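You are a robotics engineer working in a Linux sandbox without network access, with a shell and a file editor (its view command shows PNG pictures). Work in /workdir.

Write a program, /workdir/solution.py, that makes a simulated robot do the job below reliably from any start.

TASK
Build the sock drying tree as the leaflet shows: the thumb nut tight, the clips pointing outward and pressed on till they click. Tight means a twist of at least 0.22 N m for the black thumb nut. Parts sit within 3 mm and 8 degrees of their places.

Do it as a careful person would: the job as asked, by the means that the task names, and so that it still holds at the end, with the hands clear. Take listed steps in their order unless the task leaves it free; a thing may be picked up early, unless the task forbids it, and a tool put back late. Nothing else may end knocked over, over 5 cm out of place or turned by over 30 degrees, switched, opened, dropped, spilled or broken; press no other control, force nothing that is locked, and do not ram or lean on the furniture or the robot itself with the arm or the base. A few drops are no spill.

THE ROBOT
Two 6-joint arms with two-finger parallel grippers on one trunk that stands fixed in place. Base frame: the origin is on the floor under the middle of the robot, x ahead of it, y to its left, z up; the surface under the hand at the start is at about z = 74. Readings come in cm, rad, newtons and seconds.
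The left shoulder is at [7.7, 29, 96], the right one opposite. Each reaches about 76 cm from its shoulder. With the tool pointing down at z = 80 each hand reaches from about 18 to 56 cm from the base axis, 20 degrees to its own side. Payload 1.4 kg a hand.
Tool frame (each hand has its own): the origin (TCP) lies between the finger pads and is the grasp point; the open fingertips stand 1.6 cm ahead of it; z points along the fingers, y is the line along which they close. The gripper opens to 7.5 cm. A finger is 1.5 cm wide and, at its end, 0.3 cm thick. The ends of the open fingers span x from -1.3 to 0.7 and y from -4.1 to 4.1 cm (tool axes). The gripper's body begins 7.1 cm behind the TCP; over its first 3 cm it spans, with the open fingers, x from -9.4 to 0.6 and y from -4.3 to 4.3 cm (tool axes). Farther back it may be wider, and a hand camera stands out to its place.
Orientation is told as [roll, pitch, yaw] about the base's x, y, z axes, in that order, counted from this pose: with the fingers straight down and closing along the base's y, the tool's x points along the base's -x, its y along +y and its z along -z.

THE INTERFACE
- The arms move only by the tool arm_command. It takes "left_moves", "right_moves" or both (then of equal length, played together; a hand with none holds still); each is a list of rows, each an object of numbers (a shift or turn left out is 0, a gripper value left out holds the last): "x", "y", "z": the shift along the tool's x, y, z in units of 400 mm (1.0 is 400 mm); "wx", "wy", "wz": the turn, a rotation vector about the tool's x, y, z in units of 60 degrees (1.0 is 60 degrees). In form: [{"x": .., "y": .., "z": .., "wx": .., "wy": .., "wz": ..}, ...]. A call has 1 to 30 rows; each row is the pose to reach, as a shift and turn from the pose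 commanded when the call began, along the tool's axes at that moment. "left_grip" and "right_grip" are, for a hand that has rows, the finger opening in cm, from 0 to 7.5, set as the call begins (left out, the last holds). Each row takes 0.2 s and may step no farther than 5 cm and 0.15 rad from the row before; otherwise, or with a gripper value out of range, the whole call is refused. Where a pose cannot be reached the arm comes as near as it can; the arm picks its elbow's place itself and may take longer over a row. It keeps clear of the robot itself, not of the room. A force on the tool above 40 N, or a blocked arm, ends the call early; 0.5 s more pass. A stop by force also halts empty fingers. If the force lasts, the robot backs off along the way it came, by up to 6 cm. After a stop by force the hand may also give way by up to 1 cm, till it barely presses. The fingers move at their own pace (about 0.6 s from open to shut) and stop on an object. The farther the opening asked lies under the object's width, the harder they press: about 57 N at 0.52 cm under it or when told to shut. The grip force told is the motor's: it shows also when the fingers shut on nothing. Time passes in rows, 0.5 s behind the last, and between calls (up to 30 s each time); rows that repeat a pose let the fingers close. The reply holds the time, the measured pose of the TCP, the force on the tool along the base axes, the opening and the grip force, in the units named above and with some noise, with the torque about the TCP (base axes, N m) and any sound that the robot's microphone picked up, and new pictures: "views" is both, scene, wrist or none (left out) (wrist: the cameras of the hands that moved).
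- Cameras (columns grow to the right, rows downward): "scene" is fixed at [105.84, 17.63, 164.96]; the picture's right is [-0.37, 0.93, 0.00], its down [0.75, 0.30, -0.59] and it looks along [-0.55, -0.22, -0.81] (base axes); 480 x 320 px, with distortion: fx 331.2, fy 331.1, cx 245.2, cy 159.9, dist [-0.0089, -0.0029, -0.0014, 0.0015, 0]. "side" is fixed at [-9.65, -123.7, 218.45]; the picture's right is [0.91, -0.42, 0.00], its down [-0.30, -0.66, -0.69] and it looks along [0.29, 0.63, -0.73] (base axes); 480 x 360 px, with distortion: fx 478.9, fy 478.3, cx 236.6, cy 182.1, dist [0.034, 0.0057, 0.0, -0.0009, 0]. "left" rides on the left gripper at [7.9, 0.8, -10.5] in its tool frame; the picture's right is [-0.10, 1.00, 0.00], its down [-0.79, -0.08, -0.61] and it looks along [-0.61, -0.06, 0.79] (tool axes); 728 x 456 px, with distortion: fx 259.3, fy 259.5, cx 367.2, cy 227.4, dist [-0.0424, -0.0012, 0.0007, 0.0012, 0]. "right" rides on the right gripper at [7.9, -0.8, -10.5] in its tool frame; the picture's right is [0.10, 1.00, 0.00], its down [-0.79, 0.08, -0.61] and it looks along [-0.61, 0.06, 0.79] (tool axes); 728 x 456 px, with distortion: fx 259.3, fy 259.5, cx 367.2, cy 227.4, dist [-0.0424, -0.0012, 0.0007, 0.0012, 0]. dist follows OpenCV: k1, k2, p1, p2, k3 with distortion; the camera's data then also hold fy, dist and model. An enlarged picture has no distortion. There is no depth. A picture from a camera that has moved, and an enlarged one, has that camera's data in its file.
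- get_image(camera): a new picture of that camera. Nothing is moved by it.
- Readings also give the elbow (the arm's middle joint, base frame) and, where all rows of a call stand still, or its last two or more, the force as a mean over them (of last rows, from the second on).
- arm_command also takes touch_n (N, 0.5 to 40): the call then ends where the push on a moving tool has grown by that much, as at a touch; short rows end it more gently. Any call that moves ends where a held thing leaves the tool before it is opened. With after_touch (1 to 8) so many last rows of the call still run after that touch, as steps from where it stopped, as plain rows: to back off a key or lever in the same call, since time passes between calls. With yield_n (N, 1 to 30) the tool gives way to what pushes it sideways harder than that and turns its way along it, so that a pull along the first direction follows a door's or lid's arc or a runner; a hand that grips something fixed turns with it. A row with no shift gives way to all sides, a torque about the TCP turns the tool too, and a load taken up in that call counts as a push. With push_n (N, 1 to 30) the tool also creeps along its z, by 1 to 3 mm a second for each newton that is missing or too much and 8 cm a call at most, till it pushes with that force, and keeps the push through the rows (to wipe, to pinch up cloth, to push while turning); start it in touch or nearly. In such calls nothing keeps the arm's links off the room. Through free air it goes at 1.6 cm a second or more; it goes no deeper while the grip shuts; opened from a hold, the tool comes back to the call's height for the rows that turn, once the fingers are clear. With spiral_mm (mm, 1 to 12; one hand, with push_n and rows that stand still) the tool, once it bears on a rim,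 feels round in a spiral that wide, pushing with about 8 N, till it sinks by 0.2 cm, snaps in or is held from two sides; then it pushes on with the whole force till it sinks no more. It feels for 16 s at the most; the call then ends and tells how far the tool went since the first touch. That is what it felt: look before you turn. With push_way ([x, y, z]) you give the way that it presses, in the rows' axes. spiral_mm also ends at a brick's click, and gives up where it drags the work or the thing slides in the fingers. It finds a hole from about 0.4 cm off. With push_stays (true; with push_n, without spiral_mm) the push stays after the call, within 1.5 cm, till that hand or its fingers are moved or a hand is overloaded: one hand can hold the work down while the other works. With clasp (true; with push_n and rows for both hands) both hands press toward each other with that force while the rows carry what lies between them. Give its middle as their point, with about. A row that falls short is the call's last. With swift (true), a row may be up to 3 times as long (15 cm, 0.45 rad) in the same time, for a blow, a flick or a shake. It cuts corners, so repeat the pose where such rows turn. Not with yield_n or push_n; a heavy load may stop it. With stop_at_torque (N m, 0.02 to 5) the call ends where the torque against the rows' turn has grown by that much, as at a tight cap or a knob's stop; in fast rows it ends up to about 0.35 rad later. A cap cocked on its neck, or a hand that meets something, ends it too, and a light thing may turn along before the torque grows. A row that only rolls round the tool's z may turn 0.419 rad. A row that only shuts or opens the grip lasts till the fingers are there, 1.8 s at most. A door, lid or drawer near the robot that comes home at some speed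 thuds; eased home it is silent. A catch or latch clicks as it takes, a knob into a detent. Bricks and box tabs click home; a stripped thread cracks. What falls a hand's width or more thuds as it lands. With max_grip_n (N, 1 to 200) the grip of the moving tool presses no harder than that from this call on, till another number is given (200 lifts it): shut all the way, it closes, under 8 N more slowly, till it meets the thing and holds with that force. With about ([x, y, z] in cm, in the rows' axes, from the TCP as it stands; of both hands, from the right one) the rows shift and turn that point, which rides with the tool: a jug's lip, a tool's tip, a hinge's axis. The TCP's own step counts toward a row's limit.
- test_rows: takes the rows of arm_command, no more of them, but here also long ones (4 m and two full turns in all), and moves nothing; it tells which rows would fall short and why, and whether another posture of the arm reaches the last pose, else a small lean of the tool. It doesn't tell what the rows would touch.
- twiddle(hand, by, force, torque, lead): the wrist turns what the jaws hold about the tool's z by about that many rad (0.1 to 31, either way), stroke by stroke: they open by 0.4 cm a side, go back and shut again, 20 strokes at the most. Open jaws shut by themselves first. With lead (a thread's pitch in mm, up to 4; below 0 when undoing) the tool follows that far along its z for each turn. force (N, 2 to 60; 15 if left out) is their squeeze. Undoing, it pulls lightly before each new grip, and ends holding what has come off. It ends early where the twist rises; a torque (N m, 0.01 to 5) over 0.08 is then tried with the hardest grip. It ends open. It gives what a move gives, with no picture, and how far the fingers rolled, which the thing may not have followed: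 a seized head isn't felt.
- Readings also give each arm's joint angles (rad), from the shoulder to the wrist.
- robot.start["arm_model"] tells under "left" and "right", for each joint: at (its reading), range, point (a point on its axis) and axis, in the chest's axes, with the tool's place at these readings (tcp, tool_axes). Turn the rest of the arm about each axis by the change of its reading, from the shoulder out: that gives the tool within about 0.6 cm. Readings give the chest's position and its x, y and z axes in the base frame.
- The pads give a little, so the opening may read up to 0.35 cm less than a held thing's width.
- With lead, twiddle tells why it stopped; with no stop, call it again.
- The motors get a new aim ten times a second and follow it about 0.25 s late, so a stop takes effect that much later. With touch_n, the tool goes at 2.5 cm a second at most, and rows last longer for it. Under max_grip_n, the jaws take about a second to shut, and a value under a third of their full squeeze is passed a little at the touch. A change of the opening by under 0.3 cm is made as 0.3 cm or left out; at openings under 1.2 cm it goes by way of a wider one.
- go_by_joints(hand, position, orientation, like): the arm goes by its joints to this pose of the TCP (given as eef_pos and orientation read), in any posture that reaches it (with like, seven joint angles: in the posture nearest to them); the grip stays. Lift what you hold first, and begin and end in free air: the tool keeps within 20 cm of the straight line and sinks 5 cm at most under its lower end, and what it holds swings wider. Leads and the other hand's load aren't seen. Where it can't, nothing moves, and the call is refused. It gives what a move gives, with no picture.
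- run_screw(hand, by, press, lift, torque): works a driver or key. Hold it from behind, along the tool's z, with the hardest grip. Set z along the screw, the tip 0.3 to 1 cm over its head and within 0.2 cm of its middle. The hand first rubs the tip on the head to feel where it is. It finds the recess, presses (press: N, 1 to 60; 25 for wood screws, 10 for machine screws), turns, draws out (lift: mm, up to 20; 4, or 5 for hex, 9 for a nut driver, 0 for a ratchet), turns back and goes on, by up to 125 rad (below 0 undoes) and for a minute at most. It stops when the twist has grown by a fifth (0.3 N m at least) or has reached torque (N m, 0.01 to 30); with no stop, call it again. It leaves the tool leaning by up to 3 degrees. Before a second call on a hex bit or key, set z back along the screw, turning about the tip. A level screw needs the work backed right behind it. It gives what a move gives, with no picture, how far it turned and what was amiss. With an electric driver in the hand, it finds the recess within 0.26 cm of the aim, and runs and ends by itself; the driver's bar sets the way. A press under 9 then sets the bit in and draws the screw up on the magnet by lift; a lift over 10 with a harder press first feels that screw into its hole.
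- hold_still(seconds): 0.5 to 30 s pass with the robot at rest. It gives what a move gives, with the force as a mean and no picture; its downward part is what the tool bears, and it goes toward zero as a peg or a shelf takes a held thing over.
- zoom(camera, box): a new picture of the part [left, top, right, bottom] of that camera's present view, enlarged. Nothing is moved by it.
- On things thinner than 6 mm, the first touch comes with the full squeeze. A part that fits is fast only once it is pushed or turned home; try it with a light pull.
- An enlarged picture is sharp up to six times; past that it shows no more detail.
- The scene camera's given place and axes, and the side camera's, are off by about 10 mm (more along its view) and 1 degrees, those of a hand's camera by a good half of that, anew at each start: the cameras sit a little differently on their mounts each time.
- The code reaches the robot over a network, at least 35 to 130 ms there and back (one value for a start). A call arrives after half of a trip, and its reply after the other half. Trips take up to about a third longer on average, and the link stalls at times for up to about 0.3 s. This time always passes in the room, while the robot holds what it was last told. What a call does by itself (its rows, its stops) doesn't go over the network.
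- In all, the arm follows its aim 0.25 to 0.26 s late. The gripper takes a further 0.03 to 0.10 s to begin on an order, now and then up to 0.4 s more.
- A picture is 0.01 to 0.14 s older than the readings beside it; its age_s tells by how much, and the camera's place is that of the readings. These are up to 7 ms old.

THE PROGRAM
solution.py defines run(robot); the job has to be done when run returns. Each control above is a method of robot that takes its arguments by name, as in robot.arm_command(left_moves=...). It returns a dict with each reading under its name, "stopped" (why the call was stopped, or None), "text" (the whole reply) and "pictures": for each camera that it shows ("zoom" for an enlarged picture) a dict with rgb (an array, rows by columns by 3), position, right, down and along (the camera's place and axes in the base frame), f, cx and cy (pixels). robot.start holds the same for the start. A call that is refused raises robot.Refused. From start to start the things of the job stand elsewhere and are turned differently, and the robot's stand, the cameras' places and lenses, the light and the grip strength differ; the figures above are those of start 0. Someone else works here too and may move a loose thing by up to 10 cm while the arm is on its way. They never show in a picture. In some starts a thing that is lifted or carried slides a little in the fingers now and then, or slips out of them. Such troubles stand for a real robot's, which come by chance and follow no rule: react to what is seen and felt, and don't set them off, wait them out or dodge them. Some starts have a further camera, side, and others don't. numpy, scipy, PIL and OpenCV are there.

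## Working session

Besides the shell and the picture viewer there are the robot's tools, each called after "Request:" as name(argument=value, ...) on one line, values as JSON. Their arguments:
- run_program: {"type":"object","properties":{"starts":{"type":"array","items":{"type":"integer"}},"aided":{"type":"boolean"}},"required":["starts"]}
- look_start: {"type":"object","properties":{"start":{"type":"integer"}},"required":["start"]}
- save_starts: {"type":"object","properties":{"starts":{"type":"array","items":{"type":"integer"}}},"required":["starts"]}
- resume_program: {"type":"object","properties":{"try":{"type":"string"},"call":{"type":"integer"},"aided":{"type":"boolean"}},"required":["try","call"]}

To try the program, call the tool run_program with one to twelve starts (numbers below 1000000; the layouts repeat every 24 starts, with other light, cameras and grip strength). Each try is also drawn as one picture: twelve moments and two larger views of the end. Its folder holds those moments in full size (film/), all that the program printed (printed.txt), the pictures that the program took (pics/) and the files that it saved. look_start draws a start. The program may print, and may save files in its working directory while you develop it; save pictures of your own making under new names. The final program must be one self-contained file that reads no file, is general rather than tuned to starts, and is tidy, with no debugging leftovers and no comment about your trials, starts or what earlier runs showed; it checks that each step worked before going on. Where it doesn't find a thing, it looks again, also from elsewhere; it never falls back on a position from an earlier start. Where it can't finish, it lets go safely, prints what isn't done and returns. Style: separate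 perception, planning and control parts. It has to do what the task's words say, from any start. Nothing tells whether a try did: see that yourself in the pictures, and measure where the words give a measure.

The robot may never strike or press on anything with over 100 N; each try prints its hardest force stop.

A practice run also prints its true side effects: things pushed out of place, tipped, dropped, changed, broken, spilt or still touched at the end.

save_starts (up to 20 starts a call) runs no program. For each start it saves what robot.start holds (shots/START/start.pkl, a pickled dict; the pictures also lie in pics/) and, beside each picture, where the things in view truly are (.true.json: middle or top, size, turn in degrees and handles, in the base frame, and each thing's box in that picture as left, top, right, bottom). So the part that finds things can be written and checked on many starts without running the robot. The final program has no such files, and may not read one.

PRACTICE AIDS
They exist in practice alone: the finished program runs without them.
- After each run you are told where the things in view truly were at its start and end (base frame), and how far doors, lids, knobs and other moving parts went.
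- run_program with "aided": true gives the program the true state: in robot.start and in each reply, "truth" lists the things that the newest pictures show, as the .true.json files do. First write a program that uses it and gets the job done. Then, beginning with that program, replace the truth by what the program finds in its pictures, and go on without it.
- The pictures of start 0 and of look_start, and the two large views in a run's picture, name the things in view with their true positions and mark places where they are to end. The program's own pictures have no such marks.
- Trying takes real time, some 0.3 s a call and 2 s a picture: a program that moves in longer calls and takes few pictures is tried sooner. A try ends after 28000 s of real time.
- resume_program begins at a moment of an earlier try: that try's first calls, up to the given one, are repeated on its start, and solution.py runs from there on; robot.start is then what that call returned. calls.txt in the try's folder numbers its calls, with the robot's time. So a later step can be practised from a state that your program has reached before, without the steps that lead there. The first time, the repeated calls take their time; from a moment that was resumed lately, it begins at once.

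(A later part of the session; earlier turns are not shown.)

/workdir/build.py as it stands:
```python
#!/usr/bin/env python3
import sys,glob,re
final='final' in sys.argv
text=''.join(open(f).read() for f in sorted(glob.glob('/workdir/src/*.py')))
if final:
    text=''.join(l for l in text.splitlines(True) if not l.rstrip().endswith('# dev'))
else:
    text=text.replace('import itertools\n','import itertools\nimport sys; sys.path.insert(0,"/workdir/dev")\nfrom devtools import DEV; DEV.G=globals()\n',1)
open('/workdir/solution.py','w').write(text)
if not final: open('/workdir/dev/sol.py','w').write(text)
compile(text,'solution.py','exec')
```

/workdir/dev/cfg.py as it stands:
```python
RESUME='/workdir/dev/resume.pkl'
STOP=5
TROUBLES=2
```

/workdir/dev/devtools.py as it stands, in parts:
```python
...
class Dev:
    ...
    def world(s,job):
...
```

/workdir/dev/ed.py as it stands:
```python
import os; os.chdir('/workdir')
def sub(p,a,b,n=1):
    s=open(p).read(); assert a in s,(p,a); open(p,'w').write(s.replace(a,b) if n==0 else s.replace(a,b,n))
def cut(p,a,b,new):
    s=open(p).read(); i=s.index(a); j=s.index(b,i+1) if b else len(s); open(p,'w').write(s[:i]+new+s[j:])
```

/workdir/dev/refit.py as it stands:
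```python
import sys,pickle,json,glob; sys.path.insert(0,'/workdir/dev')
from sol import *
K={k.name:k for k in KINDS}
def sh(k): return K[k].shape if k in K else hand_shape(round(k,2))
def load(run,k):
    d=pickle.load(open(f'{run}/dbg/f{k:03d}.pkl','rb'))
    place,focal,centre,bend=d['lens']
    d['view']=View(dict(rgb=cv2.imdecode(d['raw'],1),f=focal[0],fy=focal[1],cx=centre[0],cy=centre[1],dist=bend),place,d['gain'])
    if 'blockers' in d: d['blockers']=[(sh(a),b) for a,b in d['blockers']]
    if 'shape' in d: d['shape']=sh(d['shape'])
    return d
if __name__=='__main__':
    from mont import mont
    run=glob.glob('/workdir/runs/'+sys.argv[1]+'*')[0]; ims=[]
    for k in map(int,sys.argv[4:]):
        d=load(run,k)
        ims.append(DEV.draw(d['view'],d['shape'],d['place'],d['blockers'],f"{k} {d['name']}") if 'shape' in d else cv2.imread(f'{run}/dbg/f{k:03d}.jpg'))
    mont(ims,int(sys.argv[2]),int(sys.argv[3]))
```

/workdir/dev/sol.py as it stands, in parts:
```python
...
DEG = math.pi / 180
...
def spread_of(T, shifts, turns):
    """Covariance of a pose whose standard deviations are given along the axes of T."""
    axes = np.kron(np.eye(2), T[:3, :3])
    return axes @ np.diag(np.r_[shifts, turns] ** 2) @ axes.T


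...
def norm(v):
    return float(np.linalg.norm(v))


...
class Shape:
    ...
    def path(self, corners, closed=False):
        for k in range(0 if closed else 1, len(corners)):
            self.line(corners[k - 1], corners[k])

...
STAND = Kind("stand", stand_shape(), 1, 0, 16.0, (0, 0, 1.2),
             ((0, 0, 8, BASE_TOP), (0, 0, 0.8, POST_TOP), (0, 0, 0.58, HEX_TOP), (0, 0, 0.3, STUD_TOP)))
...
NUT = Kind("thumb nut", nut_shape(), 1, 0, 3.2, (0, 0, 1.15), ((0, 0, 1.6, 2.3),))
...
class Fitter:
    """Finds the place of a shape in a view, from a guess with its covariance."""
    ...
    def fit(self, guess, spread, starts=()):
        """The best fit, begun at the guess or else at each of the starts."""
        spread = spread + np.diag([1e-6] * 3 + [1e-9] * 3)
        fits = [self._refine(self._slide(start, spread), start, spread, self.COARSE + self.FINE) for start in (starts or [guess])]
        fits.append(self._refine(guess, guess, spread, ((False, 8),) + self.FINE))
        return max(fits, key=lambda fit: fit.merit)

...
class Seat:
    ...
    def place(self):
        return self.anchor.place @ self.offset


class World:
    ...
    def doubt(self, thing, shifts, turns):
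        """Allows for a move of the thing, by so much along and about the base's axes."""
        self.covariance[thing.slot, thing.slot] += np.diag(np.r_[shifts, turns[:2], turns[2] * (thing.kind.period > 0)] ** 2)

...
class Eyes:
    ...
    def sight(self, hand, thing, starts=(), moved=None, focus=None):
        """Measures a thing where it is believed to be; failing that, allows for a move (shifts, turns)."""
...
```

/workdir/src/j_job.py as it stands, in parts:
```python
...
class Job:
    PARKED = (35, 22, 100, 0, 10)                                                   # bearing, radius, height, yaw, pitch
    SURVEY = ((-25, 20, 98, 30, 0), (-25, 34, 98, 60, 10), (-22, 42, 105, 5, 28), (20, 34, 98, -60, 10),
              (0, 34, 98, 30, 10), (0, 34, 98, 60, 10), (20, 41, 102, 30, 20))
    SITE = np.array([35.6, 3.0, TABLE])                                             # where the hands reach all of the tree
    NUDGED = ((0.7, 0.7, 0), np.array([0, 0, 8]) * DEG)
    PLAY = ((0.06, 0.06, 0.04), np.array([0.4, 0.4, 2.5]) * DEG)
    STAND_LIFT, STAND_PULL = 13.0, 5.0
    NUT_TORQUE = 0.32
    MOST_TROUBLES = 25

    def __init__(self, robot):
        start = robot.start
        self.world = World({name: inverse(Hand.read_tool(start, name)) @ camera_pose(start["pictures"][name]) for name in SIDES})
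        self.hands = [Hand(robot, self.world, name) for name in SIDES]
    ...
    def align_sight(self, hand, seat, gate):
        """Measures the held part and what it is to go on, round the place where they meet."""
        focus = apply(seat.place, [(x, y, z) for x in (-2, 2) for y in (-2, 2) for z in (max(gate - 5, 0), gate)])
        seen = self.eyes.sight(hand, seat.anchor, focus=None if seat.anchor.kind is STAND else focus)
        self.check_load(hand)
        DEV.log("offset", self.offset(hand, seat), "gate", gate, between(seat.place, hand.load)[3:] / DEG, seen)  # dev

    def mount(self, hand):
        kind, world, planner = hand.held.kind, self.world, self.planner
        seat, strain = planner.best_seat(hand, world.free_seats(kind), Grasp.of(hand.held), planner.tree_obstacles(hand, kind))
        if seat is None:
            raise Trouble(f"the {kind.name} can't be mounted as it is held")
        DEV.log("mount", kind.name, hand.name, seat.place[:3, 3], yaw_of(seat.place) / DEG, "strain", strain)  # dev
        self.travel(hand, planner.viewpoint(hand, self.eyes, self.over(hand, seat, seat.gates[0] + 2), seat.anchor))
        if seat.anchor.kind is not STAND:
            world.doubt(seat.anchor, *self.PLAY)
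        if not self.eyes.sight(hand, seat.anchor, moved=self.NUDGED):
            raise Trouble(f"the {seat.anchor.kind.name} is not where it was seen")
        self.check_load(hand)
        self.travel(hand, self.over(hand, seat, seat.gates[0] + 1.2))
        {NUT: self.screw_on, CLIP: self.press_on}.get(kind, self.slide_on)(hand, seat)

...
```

View /workdir/v.png

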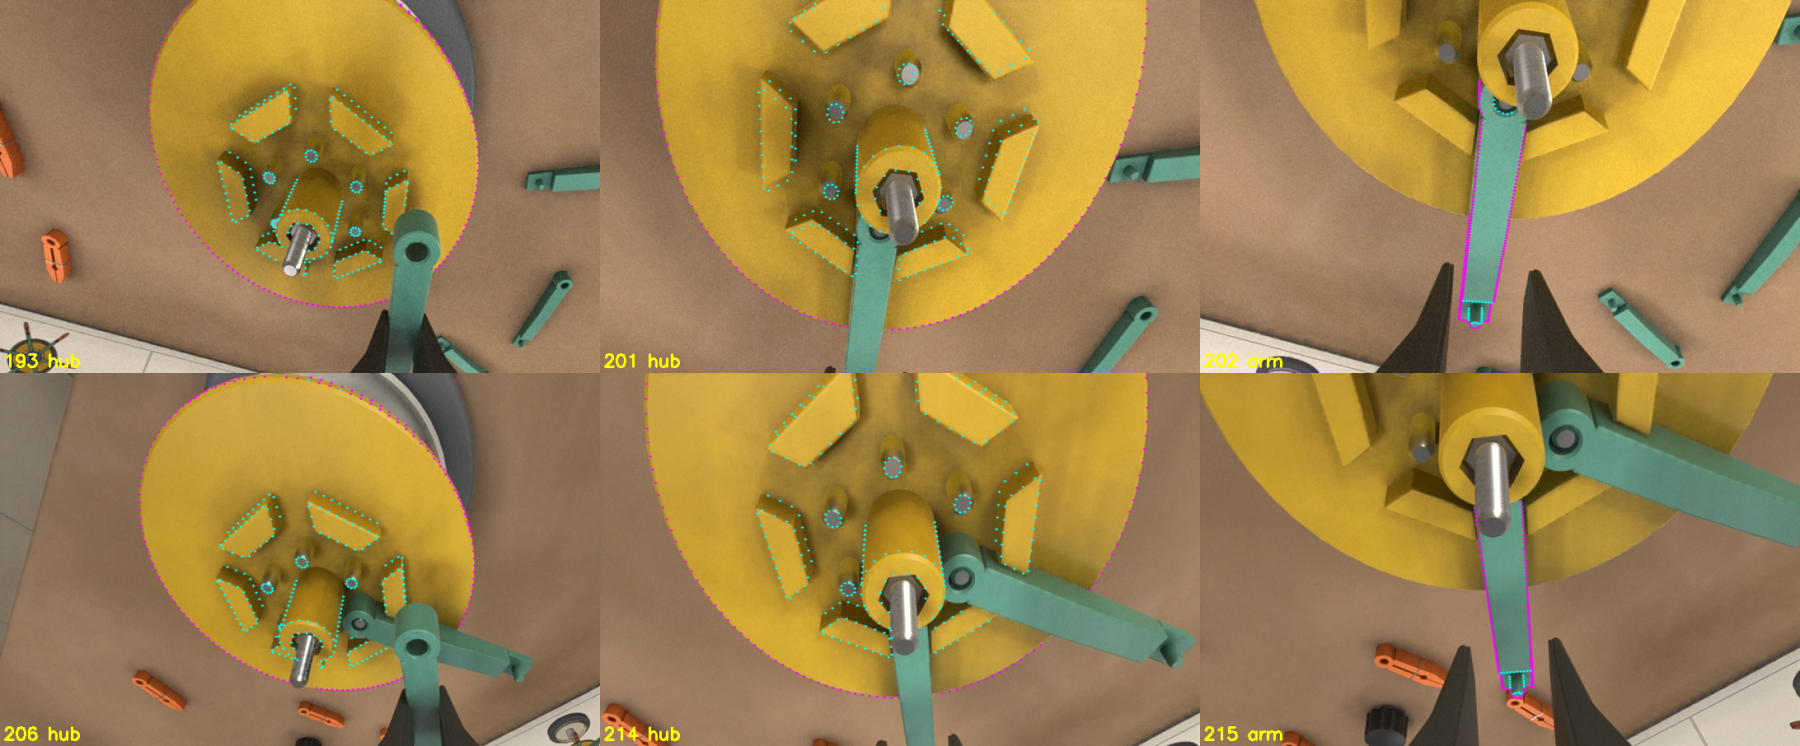

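```bash
cd /workdir && cp runs/018_start0/dbg/ck0403.pkl dev/resume.pkl && sed -i 's/STOP=5/STOP=11/' dev/cfg.py && python3 - <<'E'
import sys; sys.path.insert(0,'dev')
from ed import *
sub('src/j_job.py',"""        seen = self.eyes.sight(hand, seat.anchor, focus=""","""        if seat.anchor.kind is not STAND:
            self.world.doubt(seat.anchor, *self.PLAY)
        seen = self.eyes.sight(hand, seat.anchor, focus=""")
sub('src/j_job.py',"PLAY = ((0.06, 0.06, 0.04), np.array([0.4, 0.4, 2.5]) * DEG)","PLAY = ((0.03, 0.03, 0.01), np.array([0.3, 0.3, 2.5]) * DEG)")
E
./build.py
```

```text
(no output)
```

Request:
resume_program(try="018_start0", call=403)

```text
start 0: the program ran to its end; ended at 1461 s after 216 calls; force stops 0; side effects: tree lock is still touched; picture: runs/019_start0/film.png
truly, at the start (base frame, cm): drying tree stand middle [45.0, -7.0, 83.1], turned -90.0 degrees; drip collar middle [51.2, -53.8, 75.5], turned -176.0 degrees; yellow hub middle [39.9, 33.2, 76.1], turned -117.0 degrees; green arm middle [30.8, -4.1, 74.7], turned 66.0 degrees; green arm middle [41.1, 4.9, 74.7], turned 12.0 degrees; green arm middle [52.6, 18.7, 74.7], turned -106.0 degrees; green arm middle [67.5, 37.4, 74.7], turned -11.0 degrees; green arm middle [30.8, 13.9, 74.7], turned -54.0 degrees; green arm middle [63.2, 15.4, 74.7], turned 98.0 degrees; blue clamp collar middle [59.6, 29.8, 75.2], turned 164.0 degrees; orange sock clip middle [34.7, -23.9, 74.6], turned -8.0 degrees; orange sock clip middle [54.8, 8.5, 74.6], turned 67.0 degrees; orange sock clip middle [49.5, -24.5, 74.6], turned 10.0 degrees; orange sock clip middle [56.0, -18.6, 74.6], turned -17.0 degrees; orange sock clip middle [62.3, -43.8, 74.6], turned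 -9.0 degrees; orange sock clip middle [63.1, -15.4, 74.6], turned 75.0 degrees
truly, at the end (base frame, cm): drying tree stand middle [35.4, -3.3, 83.1], turned -100.0 degrees; drip collar middle [35.5, -3.3, 77.3], turned -85.0 degrees; yellow hub middle [35.4, -3.3, 88.1], turned -169.0 degrees; green arm middle [41.5, -2.1, 87.3], turned 12.0 degrees; green arm middle [33.4, -9.1, 87.3], turned -109.0 degrees; green arm middle [29.4, -4.4, 87.3], turned -169.0 degrees; green arm middle [31.3, 1.3, 87.3], turned 132.0 degrees; green arm middle [39.5, -7.9, 87.3], turned -48.0 degrees; green arm middle [37.4, 2.5, 87.3], turned 71.0 degrees; blue clamp collar middle [35.4, -3.2, 89.6], turned -167.0 degrees; orange sock clip middle [35.3, -33.6, 74.6], turned -21.0 degrees; orange sock clip middle [54.6, 38.2, 74.6], turned 19.0 degrees; orange sock clip middle [49.5, -24.5, 74.6], turned 10.0 degrees; orange sock clip middle [50.2, -40.0, 74.6], turned -21.0 degrees; orange sock clip middle [62.3, -43.8, 74.6], turned -9.0 degrees; orange sock clip middle [59.6, -22.0, 74.6], turned -1.0 degrees
```

```bash
cd /workdir && grep -v '## thing' runs/019_start0/dbg/log.txt | grep '##' | cut -c1-260 | head -90; cat runs/019_start0/printed.txt
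```

```text
 403 ## checkpoint 403 sim 0 real 107
 403 ## grasp arm left [42.09 21.17 74.7 ] cost 1.321 pitch 15.0 skew 0.0
 409 ## gripped 1.12 of 1.16
 411 ## mount arm left [35.58 -5.   86.61] -97.818 strain 0.205
 419 ## offset [-0.11 -0.07  1.76] gate 1.29 [ 0.26  0.04 -0.18] True
 422 ## offset [0.   0.09 0.03] gate 1.29 [ 0.02  0.08 -1.39] True
 425 ## offset [-0.01 -0.02  0.02] gate 0 [ 0.16  0.03 -0.04] True
 429 ## confirm arm (np.True_, np.True_) [0.45 1.84 1.18] [ 0.06 -0.26  0.2 ]
 429 ## checkpoint 429 sim 715 real 167
 429 ## grasp arm left [52.24 19.82 74.7 ] cost 2.005 pitch 0.0 skew 0.0
 435 ## gripped 1.09 of 1.16
 437 ## mount arm left [34.03 -3.89 86.64] -156.987 strain 0.744
 446 ## offset [-0.01 -0.01  1.63] gate 1.29 [ 0.38 -0.26  0.02] True
 449 ## offset [-0.09 -0.02  0.51] gate 1.29 [ 0.32 -0.04 -1.23] True
 452 ## offset [-0.11 -0.    0.2 ] gate 0 [0.36 0.06 0.18] True
 456 ## confirm arm (np.True_, np.True_) [0.73 0.01 1.54] [ 0.08 -0.48  0.19]
 456 ## checkpoint 456 sim 767 real 235
 456 ## grasp arm left [66.58 38.78 74.7 ] cost 5.675 pitch 35.0 skew 0.0
 464 ## gripped 1.09 of 1.16
 466 ## put down arm [48.  30.  74.7] -80.0
 474 ## checkpoint 474 sim 806 real 266
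 474 ## grasp arm left [48.02 30.14 74.7 ] cost 2.184 pitch 5.0 skew 0.0
 481 ## gripped 1.09 of 1.16
 483 ## mount arm left [34.24 -1.95 86.66] 143.459 strain 0.009
 491 ## offset [-0.02 -0.03  1.75] gate 1.29 [ 0.06 -0.08  0.31] False
 494 ## offset [-0.06 -0.01  0.59] gate 1.29 [-0.05 -0.21 -0.04] False
 497 ## offset [-0.05 -0.08  0.02] gate 0 [-0.03 -0.33 -0.11] False
 501 ## confirm arm (np.True_, np.True_) [0.32 0.2  0.41] [ 0.71 -0.26 -0.51]
 501 ## checkpoint 501 sim 858 real 336
 501 ## grasp arm left [62.93 16.45 74.7 ] cost 7.188 pitch 35.0 skew 20.0
 512 ## gripped 1.09 of 1.16
 514 ## put down arm [54.  21.  74.7] 160.0
 524 ## checkpoint 524 sim 893 real 368
 524 ## grasp arm left [54.   21.13 74.7 ] cost 2.079 pitch 5.0 skew 0.0
 532 ## gripped 1.09 of 1.16
 534 ## mount arm left [35.98 -1.19 86.67] 83.55 strain 0.188
 542 ## offset [0.05 0.05 1.79] gate 1.29 [ 0.06 -0.19 -0.25] False
 545 ## offset [-0.02 -0.15  0.4 ] gate 1.29 [ 0.02 -0.41  0.09] False
 548 ## offset [ 0.02 -0.1   0.02] gate 0 [-0.04 -0.31  0.09] False
 552 ## confirm arm (np.True_, np.True_) [ 0.03 -0.27  0.44] [ 0.3  -0.51  0.16]
 552 ## checkpoint 552 sim 945 real 445
 552 ## grasp clamp collar left [58.96 30.89 74.6 ] cost 0.891 pitch 15.0 skew 0.0
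 560 ## gripped 2.81 of 3.0
 562 ## mount clamp collar left [35.79 -3.1  88.07] -51.657 strain 0.001
 570 ## offset [-0.   -0.08  4.79] gate 4.2 [ 0.14 -0.32 -0.33] True
 573 ## offset [ 0.05 -0.11  3.53] gate 4.2 [-0.12 -0.32 -0.15] True
 577 ## offset [ 0.   -0.01  2.82] gate 2.2 [-0.25 -0.28 -0.18] True
 580 ## offset [0.05 0.07 1.44] gate 2.2 [-0.    0.02  0.17] True
 583 ## offset [-0.09  0.04 -0.08] gate 0 [0.38 0.15 0.19] False
 587 ## confirm clamp collar (np.True_, np.True_) [-0.39  0.18  0.06] [-0.05 -0.16 -0.  ]
 587 ## checkpoint 587 sim 1013 real 567
 587 ## grasp thumb nut right [ 52.95 -30.47  75.16] cost 3.366 pitch 0.0 skew 0.0
 595 ## gripped 3.25 of 3.15
 597 ## mount thumb nut right [35.79 -3.06 90.49] 98.539 strain 1.411
 605 ## offset [0.14 0.15 2.36] gate 1.8 [ 0.03 -0.19  0.26] True
 608 ## offset [ 0.   -0.15  2.16] gate 1.8 [ 0.47 -1.22 -0.05] True
 609 ## reply None ['fingers rolled: 5.114', 'strokes: 4']
 609 ## twiddled clock: 1119.5
 610 ## reply None ['fingers rolled: 3.421', 'strokes: 3']
 610 ## twiddled clock: 1181.4
 611 ## reply None ['fingers rolled: 3.683', 'strokes: 4']
 611 ## twiddled clock: 1255.3
 612 ## reply None ['fingers rolled: 0.96', 'strokes: 3']
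 612 ## twiddled clock: 1329.3
 613 ## reply None ['fingers rolled: 0.995', 'strokes: 2']
 613 ## twiddled clock: 1405.7
 614 ## reply the twist at the wrist rose to the torque asked for ['fingers rolled: 0.087', 'strokes: 2', 'stopped: the twist at the wrist rose to the torque asked for']
 614 ## twiddled clock: 1457.0
 618 ## confirm thumb nut (np.True_, np.True_) [ 2.52 -2.33  5.21] [-0.17 -0.01  0.  ]
 619 ## checkpoint 619 sim 1461 real 1561
 619 ## cal left [ 1.13 -0.63  0.25  1.28  0.07  0.31  0.    0.03  0.04  0.27  0.5   0.  ] mount [ 0.37 -0.41  0.29  0.06 -0.18 -0.12] bias [ -3.34   4.28 -10.37   6.24   1.93  -2.82]
 619 ## cal right [ 1.7  -0.66 -0.23 -1.64 -0.59 -1.63  0.    0.04  0.07  0.65  0.56  0.  ] mount [-0.09 -0.38  0.19  0.69  0.07  0.63] bias [-0.03  0.99 -5.3   0.94 -1.31  0.11]
 619 ## leaflet (array([ 69.5, -14. ,  74. ]), 6)
 619 ## time real 1561 cpu 17 sim 1461
```

View /workdir/runs/019_start0/film.png

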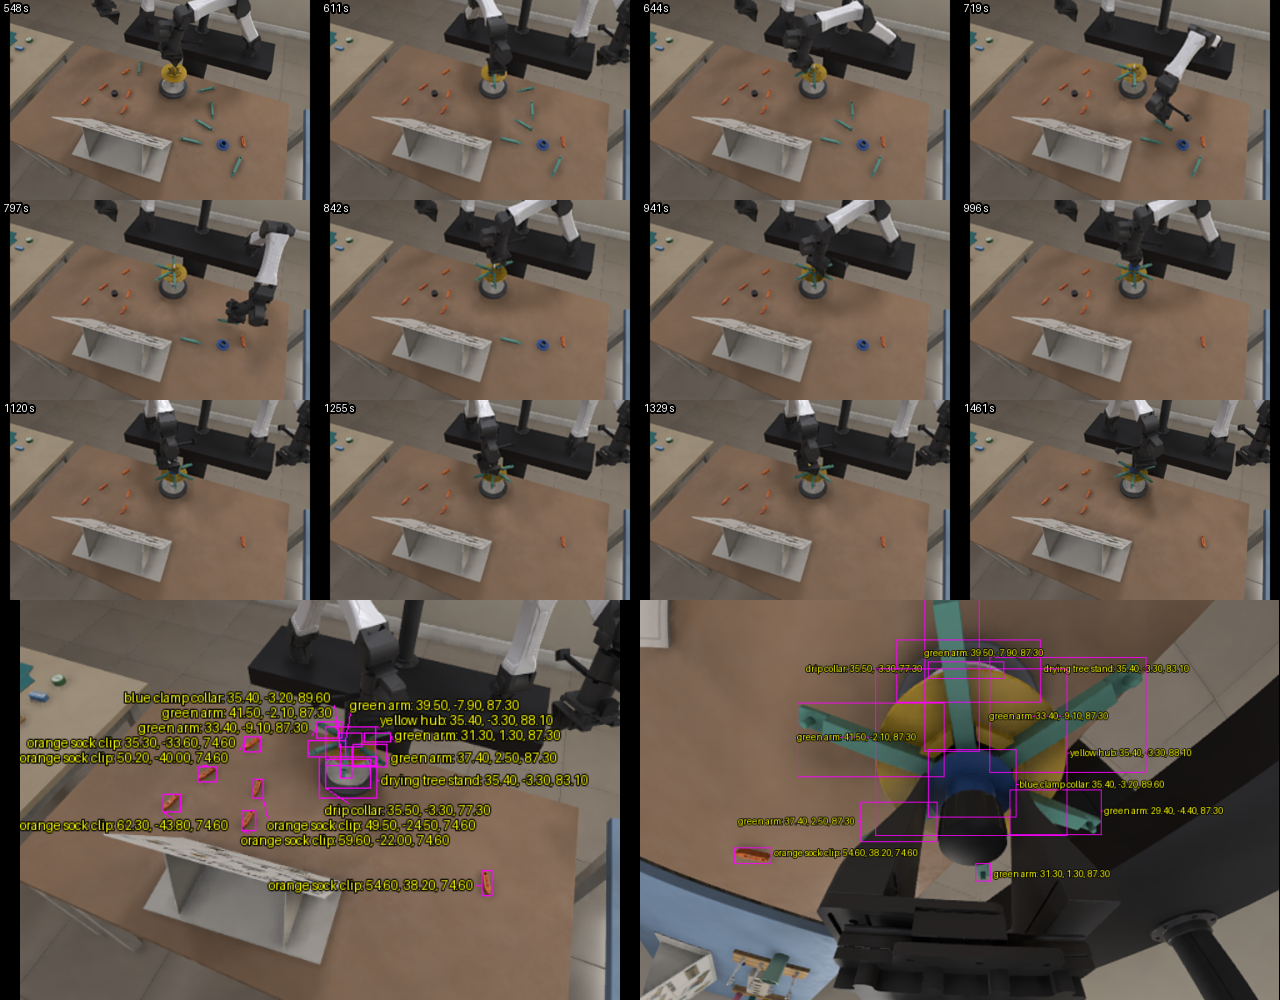

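```bash
cd /workdir && awk '$1>=587 || !/^ *[0-9]+ /' runs/019_start0/dbg/log.txt | grep -v '## thing' | cut -c1-260; tail -20 runs/019_start0/calls.txt
```

```text
 587 fit 302 clamp collar OK seen 42.1 out 0.99 det 0.93 col 0.85 at [35.79 -3.07 88.09] yaw -51.5 tilt 0.2 d [-0.39  0.18  0.06] [-0.05 -0.16 -0.  ]
 587 ## confirm clamp collar (np.True_, np.True_) [-0.39  0.18  0.06] [-0.05 -0.16 -0.  ]
 587 ## checkpoint 587 sim 1013 real 567
 587 ## grasp thumb nut right [ 52.95 -30.47  75.16] cost 3.366 pitch 0.0 skew 0.0
 588 move l [ 23.93  42.75 100.27] miss [  4.9   2.5 -12.3  10.8   1.    2.9] F [-0.9  0.   0.3] w 3.82
 589 move r [ 53.2  -30.57  80.22] miss [ -0.8 -10.5  -2.3  -0.1  -4.7  -0.1] F [-1.  -1.7  0.1] w 5.3
 590 glance 303 ['thumb nut', 'clip', 'clip', 'clip']
 591 fit 304 thumb nut OK seen 15.1 out 0.98 det 0.98 col 0.88 at [ 52.97 -30.53  74.35] yaw 0.3 tilt 0.2 d [ 0.23 -0.58  3.33] [-0.09 -0.15 -0.04]
 592 move r [ 52.99 -30.54  77.27] miss [-1.6 -2.2 -4.   5.6  0.9 -0. ] F [-0.7 -0.2  0.1] w 5.3
 593 ease r [ 53.08 -30.4   76.5 ] miss [ 1.2 -3.1 -5.8  4.8  0.2  1. ] F [-1.4 -0.6  0.7] w 5.3
 593 settle [-1.45 -0.66 -3.12] [-0.01  0.28 -0.01]
 594 ease r [ 52.81 -30.49  75.9 ] miss [-0.9  4.4  4.3 -2.7  2.8 -3. ] F [-1.3  0.5  0.7] w 5.3
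 594 settle [1.36 0.15 2.83] [-0.13 -0.3  -0.11]
 595 ## gripped 3.25 of 3.15
 596 move r [ 52.68 -30.62  78.79] miss [-1.6 18.4 -7.   2.2 -0.4  0.7] F [ 1.9 -0.7 -1.1] w 3.25
 597 fit 305 held thumb nut OK seen 13.7 out 0.99 det 0.95 col 1.00 at [ 52.69 -30.66  77.04] yaw 0.3 tilt 0.8 d [-0.37 -1.11  1.32] [ 0.3  -0.23 -0.07]
 597 ## mount thumb nut right [35.79 -3.06 90.49] 98.539 strain 1.411
 598 move r [33.24 -1.28 96.4 ] miss [ 1.9  6.4 -1.2  2.7  0.7  3.9] F [ 1.7  1.8 -0.6] w 3.25
 599 fit 306 clamp collar OK seen 41.4 out 0.97 det 0.93 col 1.00 at [35.83 -2.93 88.07] yaw -51.4 tilt 0.6 d [ 0.41  1.45 -0.21] [0.79 0.11 0.04]
 600 fit 307 held thumb nut OK seen 13.7 out 1.00 det 1.00 col 1.00 at [33.3  -1.32 94.59] yaw 98.4 tilt 0.7 d [ 1.41 -0.45  0.79] [ 0.05  0.33 -0.06]
 601 move r [35.75 -3.15 95.12] miss [-1.2  2.   3.3  0.3 -0.2 -4.3] F [ 1.6  1.6 -0.5] w 3.25
 602 move r [35.74 -3.06 94.77] miss [ 1.2  2.3  1.5 -2.2 -1.4  4.9] F [0.8 1.3 1.2] w 3.25
 603 ease r [35.66 -3.05 94.61] miss [ 1.9 -3.   3.4 -0.9  0.7 -1.4] F [-0.8 -0.4 -0.5] w 3.25
 603 settle [ 0.83 -0.42 -0.27] [-0.08  0.02 -0.19]
 604 fit 308 clamp collar OK seen 35.4 out 0.98 det 0.92 col 0.83 at [35.9  -3.09 88.02] yaw -51.5 tilt 0.5 d [ 0.96 -0.61 -0.55] [ 0.09  0.03 -0.06]
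 605 fit 309 held thumb nut OK seen 13.7 out 0.99 det 0.99 col 1.00 at [35.68 -2.97 92.82] yaw 98.8 tilt 0.6 d [ 1.28 -0.44  0.82] [ 0.03  0.39 -0.05]
 605 ## offset [0.14 0.15 2.36] gate 1.8 [ 0.03 -0.19  0.26] True
 606 ease r [35.9  -3.13 94.41] miss [  0.6 -16.7 -15.6  15.9  -6.    0.3] F [-0.1  1.   4.1] w 3.25
 607 fit 310 clamp collar OK seen 32.7 out 1.00 det 0.94 col 0.80 at [35.86 -3.   88.03] yaw -51.5 tilt 0.7 d [ 0.24  0.36 -0.28] [0.14 0.06 0.01]
 608 fit 311 held thumb nut OK seen 13.7 out 1.00 det 0.99 col 0.99 at [36.02 -3.05 92.61] yaw 98.5 tilt 1.5 d [ 1.24 -0.44  0.81] [ 0.06  0.41 -0.04]
 608 ## offset [ 0.   -0.15  2.16] gate 1.8 [ 0.47 -1.22 -0.05] True
 609 ## reply None ['fingers rolled: 5.114', 'strokes: 4']
 609 ## twiddled clock: 1119.5
left_eef_pos: [24.86, 42.79, 100.29]
left_orientation: [-0.002, -0.198, 0.602]
left_force: [0.2, 0.2, 1.4]
left_mean force: [0.31, 0.1, 0.39]
left_torque: [0.02, -0.02, 0.0]
left_grip_width: 3.82
left_finger_force: 0.0
left_joint angles: [-0.597, -0.178, 0.0, 1.88, 1.241, 1.571, 0.003]
left_elbow: [3.8, 28.51, 122.0]
right_eef_pos: [36.16, -4.09, 91.45]
right_orientation: [-0.03, 0.002, -0.996]
right_force: [0.8, 0.1, 1.0]
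right_mean force: [0.52, 0.45, 0.24]
right_torque: [0.01, -0.01, 0.02]
right_grip_width: 7.49
right_finger_force: 0.0
right_joint angles: [0.597, 0.522, 0.0, 1.426, 1.223, 1.567, 1.595]
right_elbow: [18.5, -21.5, 118.88]
chest position: [-0.0, -0.01, 95.99]
chest axes: [[1.0, 0.0, 0.0], [0.0, 1.0, 0.0], [0.0, 0.0, 1.0]]
fingers rolled: 5.114
strokes: 4 [ 0.01 -0.02 -0.73]
 610 ## reply None ['fingers rolled: 3.421', 'strokes: 3']
 610 ## twiddled clock: 1181.4
left_eef_pos: [24.85, 42.79, 100.29]
left_orientation: [-0.002, -0.198, 0.602]
left_force: [0.2, -0.1, 0.6]
left_mean force: [0.28, 0.13, 0.38]
left_torque: [0.0, -0.03, -0.01]
left_grip_width: 3.82
left_finger_force: 0.1
left_joint angles: [-0.597, -0.178, 0.0, 1.88, 1.243, 1.571, 0.003]
left_elbow: [3.8, 28.51, 122.0]
right_eef_pos: [36.2, -4.16, 90.73]
right_orientation: [-0.016, -0.014, -0.932]
right_force: [1.0, 0.5, 0.9]
right_mean force: [1.13, 1.16, 0.84]
right_torque: [-0.01, 0.03, 0.02]
right_grip_width: 7.46
right_finger_force: 0.1
right_joint angles: [0.604, 0.522, 0.0, 1.452, 1.183, 1.587, 1.534]
right_elbow: [18.49, -21.39, 118.89]
chest position: [-0.0, -0.01, 95.99]
chest axes: [[1.0, 0.0, 0.0], [0.0, 1.0, 0.0], [0.0, 0.0, 1.0]]
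fingers rolled: 3.421
strokes: 3 [-0.1  -0.09 -1.45]
 611 ## reply None ['fingers rolled: 3.683', 'strokes: 4']
 611 ## twiddled clock: 1255.3
left_eef_pos: [24.84, 42.78, 100.29]
left_orientation: [-0.002, -0.198, 0.602]
left_force: [0.1, -0.1, -0.1]
left_mean force: [0.33, 0.02, 0.11]
left_torque: [0.06, -0.01, -0.01]
left_grip_width: 3.82
left_finger_force: 0.1
left_joint angles: [-0.597, -0.178, 0.0, 1.88, 1.243, 1.571, 0.003]
left_elbow: [3.8, 28.51, 122.0]
right_eef_pos: [36.12, -4.15, 89.57]
right_orientation: [-0.033, -0.017, -0.874]
right_force: [0.4, 0.4, 0.1]
right_mean force: [1.46, 1.06, 0.79]
right_torque: [-0.02, -0.01, 0.02]
right_grip_width: 7.49
right_finger_force: 0.1
right_joint angles: [0.607, 0.555, 0.0, 1.447, 1.173, 1.592, 1.482]
right_elbow: [19.12, -20.9, 118.4]
chest position: [-0.0, -0.01, 95.99]
chest axes: [[1.0, 0.0, 0.0], [0.0, 1.0, 0.0], [0.0, 0.0, 1.0]]
fingers rolled: 3.683
strokes: 4 [-0.11 -0.   -2.62]
 612 ## reply None ['fingers rolled: 0.96', 'strokes: 3']
 612 ## twiddled clock: 1329.3
left_eef_pos: [24.79, 42.77, 100.29]
left_orientation: [-0.002, -0.194, 0.602]
left_force: [-0.8, -0.3, 0.2]
left_mean force: [0.18, 0.04, -0.09]
left_torque: [-0.03, -0.05, -0.01]
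left_grip_width: 3.82
left_finger_force: 0.0
left_joint angles: [-0.597, -0.178, 0.0, 1.88, 1.244, 1.571, 0.003]
left_elbow: [3.8, 28.51, 122.0]
right_eef_pos: [36.08, -4.11, 89.72]
right_orientation: [-0.018, -0.029, -1.004]
right_force: [1.0, 1.2, -0.6]
right_mean force: [0.51, 0.32, 0.41]
right_torque: [0.01, -0.02, 0.0]
right_grip_width: 7.49
right_finger_force: 0.2
right_joint angles: [0.613, 0.517, 0.0, 1.497, 1.147, 1.599, 1.616]
right_elbow: [18.31, -21.39, 119.01]
chest position: [-0.0, -0.01, 95.99]
chest axes: [[1.0, 0.0, 0.0], [0.0, 1.0, 0.0], [0.0, 0.0, 1.0]]
fingers rolled: 0.96
strokes: 3 [-0.05  0.02 -2.44]
 613 ## reply None ['fingers rolled: 0.995', 'strokes: 2']
 613 ## twiddled clock: 1405.7
left_eef_pos: [24.79, 42.76, 100.29]
left_orientation: [-0.002, -0.194, 0.602]
left_force: [-0.2, -0.8, -0.3]
left_mean force: [0.33, -0.25, -0.05]
left_torque: [0.0, -0.02, 0.0]
left_grip_width: 3.82
left_finger_force: 0.1
left_joint angles: [-0.597, -0.178, 0.0, 1.88, 1.244, 1.571, 0.003]
left_elbow: [3.8, 28.51, 122.0]
right_eef_pos: [36.13, -4.35, 89.8]
right_orientation: [-0.009, -0.033, -0.944]
right_force: [1.5, 0.5, -0.1]
right_mean force: [1.18, 0.94, 0.63]
right_torque: [-0.01, -0.02, 0.04]
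right_grip_width: 7.49
right_finger_force: 0.1
right_joint angles: [0.607, 0.513, 0.0, 1.499, 1.138, 1.604, 1.552]
right_elbow: [18.31, -21.39, 119.01]
chest position: [-0.0, -0.01, 95.99]
chest axes: [[1.0, 0.0, 0.0], [0.0, 1.0, 0.0], [0.0, 0.0, 1.0]]
fingers rolled: 0.995
strokes: 2 [-0.31 -0.03 -2.36]
 614 ## reply the twist at the wrist rose to the torque asked for ['fingers rolled: 0.087', 'strokes: 2', 'stopped: the twist at the wrist rose to the torque asked for']
 614 ## twiddled clock: 1457.0
left_eef_pos: [24.78, 42.76, 100.29]
left_orientation: [-0.002, -0.194, 0.602]
left_force: [0.3, 0.6, 0.5]
left_mean force: [0.49, 0.04, -0.12]
left_torque: [0.02, -0.02, -0.02]
left_grip_width: 3.82
left_finger_force: 0.0
left_joint angles: [-0.597, -0.178, 0.0, 1.88, 1.244, 1.571, 0.003]
left_elbow: [3.8, 28.51, 122.0]
right_eef_pos: [36.07, -4.68, 89.63]
right_orientation: [0.0, 0.051, 2.056]
right_force: [0.3, 1.2, 0.4]
right_mean force: [0.53, 0.55, 0.5]
right_torque: [-0.04, 0.0, 0.0]
right_grip_width: 7.49
right_finger_force: 0.0
right_joint angles: [0.826, 0.565, 0.0, 1.442, 1.152, 1.62, -1.229]
right_elbow: [16.88, -18.1, 118.3]
chest position: [-0.0, -0.01, 95.99]
chest axes: [[1.0, 0.0, 0.0], [0.0, 1.0, 0.0], [0.0, 0.0, 1.0]]
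fingers rolled: 0.087
strokes: 2
stopped: the twist at the wrist rose to the torque asked for [-0.4  -0.19 -2.48]
 616 move r [35.5  -3.18 90.39] miss [ -5.   30.3  62.  -70.1  44.1   4. ] F [ -1.8  -4.1 -16.3] w 5.3
 617 fit 312 clamp collar OK seen 20.4 out 0.81 det 0.82 col 0.64 at [35.18 -2.7  88.26] yaw -51.1 tilt 1.1 d [-6.74  3.25  2.14] [0.14 0.54 0.33]
 618 fit 313 thumb nut OK seen 16.3 out 1.00 det 0.98 col 0.87 at [35.9  -3.22 91.12] yaw 98.5 tilt 0.5 d [ 2.79 -2.61  6.19] [-0.12 -0.14 -0.06]
 618 ## confirm thumb nut (np.True_, np.True_) [ 2.52 -2.33  5.21] [-0.17 -0.01  0.  ]
 619 ## checkpoint 619 sim 1461 real 1561
 619 ## cal left [ 1.13 -0.63  0.25  1.28  0.07  0.31  0.    0.03  0.04  0.27  0.5   0.  ] mount [ 0.37 -0.41  0.29  0.06 -0.18 -0.12] bias [ -3.34   4.28 -10.37   6.24   1.93  -2.82]
 619 ## cal right [ 1.7  -0.66 -0.23 -1.64 -0.59 -1.63  0.    0.04  0.07  0.65  0.56  0.  ] mount [-0.09 -0.38  0.19  0.69  0.07  0.63] bias [-0.03  0.99 -5.3   0.94 -1.31  0.11]
 619 ## leaflet (array([ 69.5, -14. ,  74. ]), 6)
 619 ## time real 1561 cpu 17 sim 1461
600 1045.3 s zoom
601 1046.9 s arm_command
602 1047.7 s arm_command
603 1053.9 s arm_command
604 1054.0 s zoom
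605 1054.1 s zoom
606 1060.4 s arm_command
607 1060.5 s zoom
608 1060.6 s zoom
609 1119.5 s twiddle
610 1181.4 s twiddle
611 1255.3 s twiddle
612 1329.3 s twiddle
613 1405.7 s twiddle
614 1457.0 s twiddle
615 1458.0 s arm_command
616 1460.2 s arm_command
617 1460.2 s zoom
618 1460.4 s zoom
619 1461.3 s go_by_joints
```

```bash
cd /workdir && python3 dev/refit.py 019_start0 3 620 304 305 306 308 309 310 311 312 313; ls runs/019_start0/film runs/019_start0/pics | head -30
```

```text
runs/019_start0/film:
00_548s.png
01_611s.png
02_644s.png
03_719s.png
04_797s.png
05_842s.png
06_941s.png
07_996s.png
08_1120s.png
09_1255s.png
10_1329s.png
11_1461s.png

runs/019_start0/pics:
453_zoom.json
453_zoom.png
455_left.json
455_left.png
456_zoom.json
456_zoom.png
462_zoom.json
462_zoom.png
464_zoom.json
464_zoom.png
465_zoom.json
465_zoom.png
469_zoom.json
469_zoom.png
470_zoom.json
```

View /workdir/v.png

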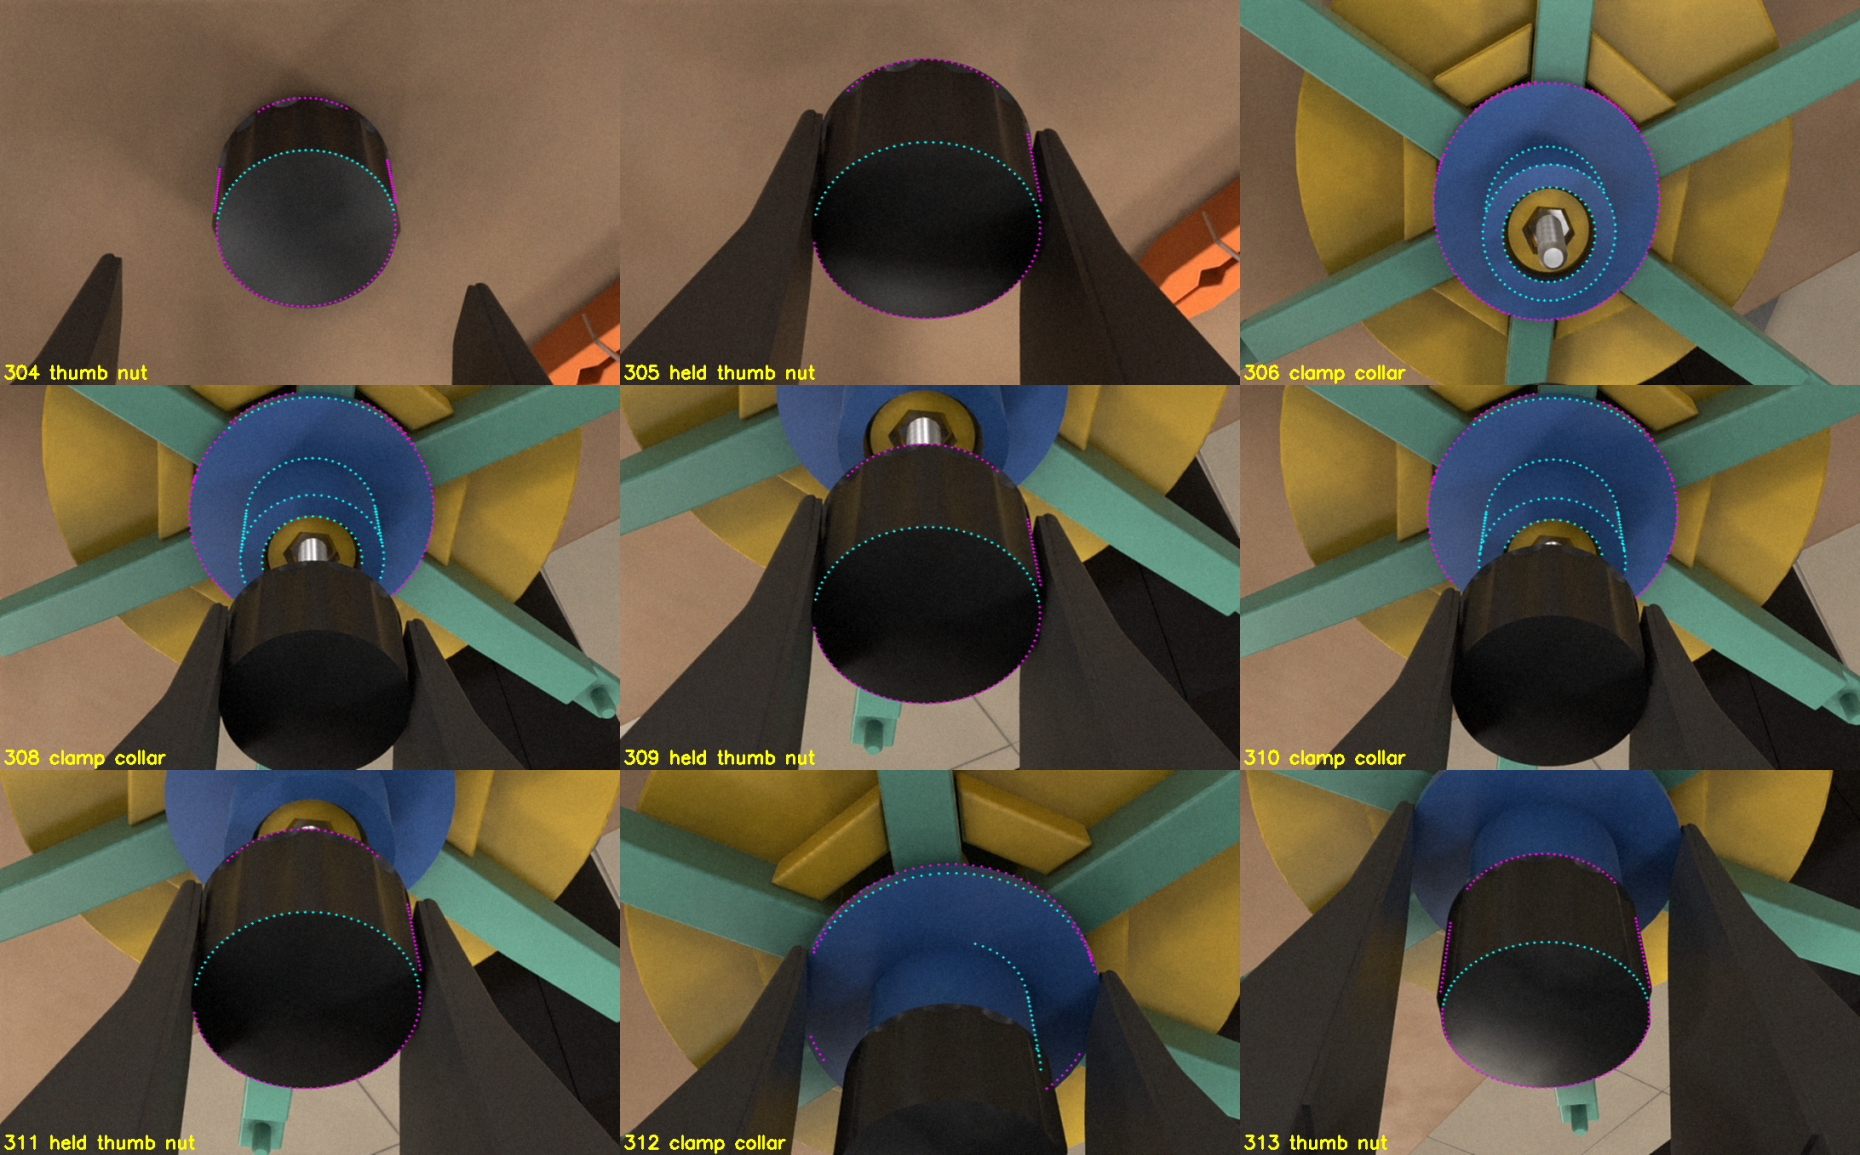

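```bash
cd /workdir && cat > /tmp/t.py <<'E'
import sys,re; sys.path.insert(0,'/workdir/dev')
from refit import *
for run in sorted(glob.glob('/workdir/runs/01[3-9]*')):
    for l in open(run+'/dbg/log.txt'):
        m=re.match(r' *\d+ fit (\d+) (new )?thumb nut OK',l)
        if not m: continue
        k=int(m[1])
        try: d=load(run,k)
        except Exception as e: continue
        v=d['view']
        f=Fitter(v,NUT.shape,d['blockers']).fit(d['place'],spread_of(np.eye(4),(1,1,1),np.array([.2,.2,.01])*DEG))
        f=Fitter(v,NUT.shape,d['blockers']).fit(f.place,spread_of(np.eye(4),(1,1,1),np.array([.2,.2,.01])*DEG))
        r=f.place[:3,3]-v.eye
        print(run[-10:],k,'%.2f %.2f'%(f.outline,f.detail),f.place[:3,3],'dist %.1f'%norm(r),'scale %.3f'%((74-v.eye[2])/r[2]), 'elev %.0f'%(math.asin(-r[2]/norm(r))/DEG))
E
python3 /tmp/t.py
```

```text
017_start0 5 0.95 0.94 [ 50.92 -29.94  75.08] dist 70.5 scale 1.032 elev 28
017_start0 22 0.98 0.98 [ 50.91 -28.78  75.61] dist 60.5 scale 1.047 elev 35
017_start0 51 0.99 0.99 [ 51.6  -29.43  75.6 ] dist 42.4 scale 1.052 elev 46
017_start0 64 1.00 0.99 [ 52.07 -31.07  75.18] dist 41.4 scale 1.038 elev 49
017_start0 68 0.98 0.97 [ 52.3  -30.15  75.18] dist 38.1 scale 1.037 elev 56
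017_start0 73 0.98 0.98 [ 52.44 -30.1   75.14] dist 37.1 scale 1.036 elev 58
017_start6 7 0.98 0.98 [34.34 -1.66 75.73] dist 44.1 scale 1.052 elev 49
017_start6 49 1.00 0.99 [34.14 -3.86 75.44] dist 41.1 scale 1.044 elev 53
017_start6 80 0.99 0.99 [34.81 -3.27 74.8 ] dist 17.8 scale 1.053 elev 59
017_start6 85 0.97 0.97 [44.93 21.14 74.47] dist 17.4 scale 1.032 elev 59
019_start0 304 0.99 0.99 [ 52.91 -30.61  74.55] dist 17.6 scale 1.035 elev 64
019_start0 313 1.00 0.98 [35.95 -3.27 91.18] dist 12.2 scale 2.819 elev 51
```

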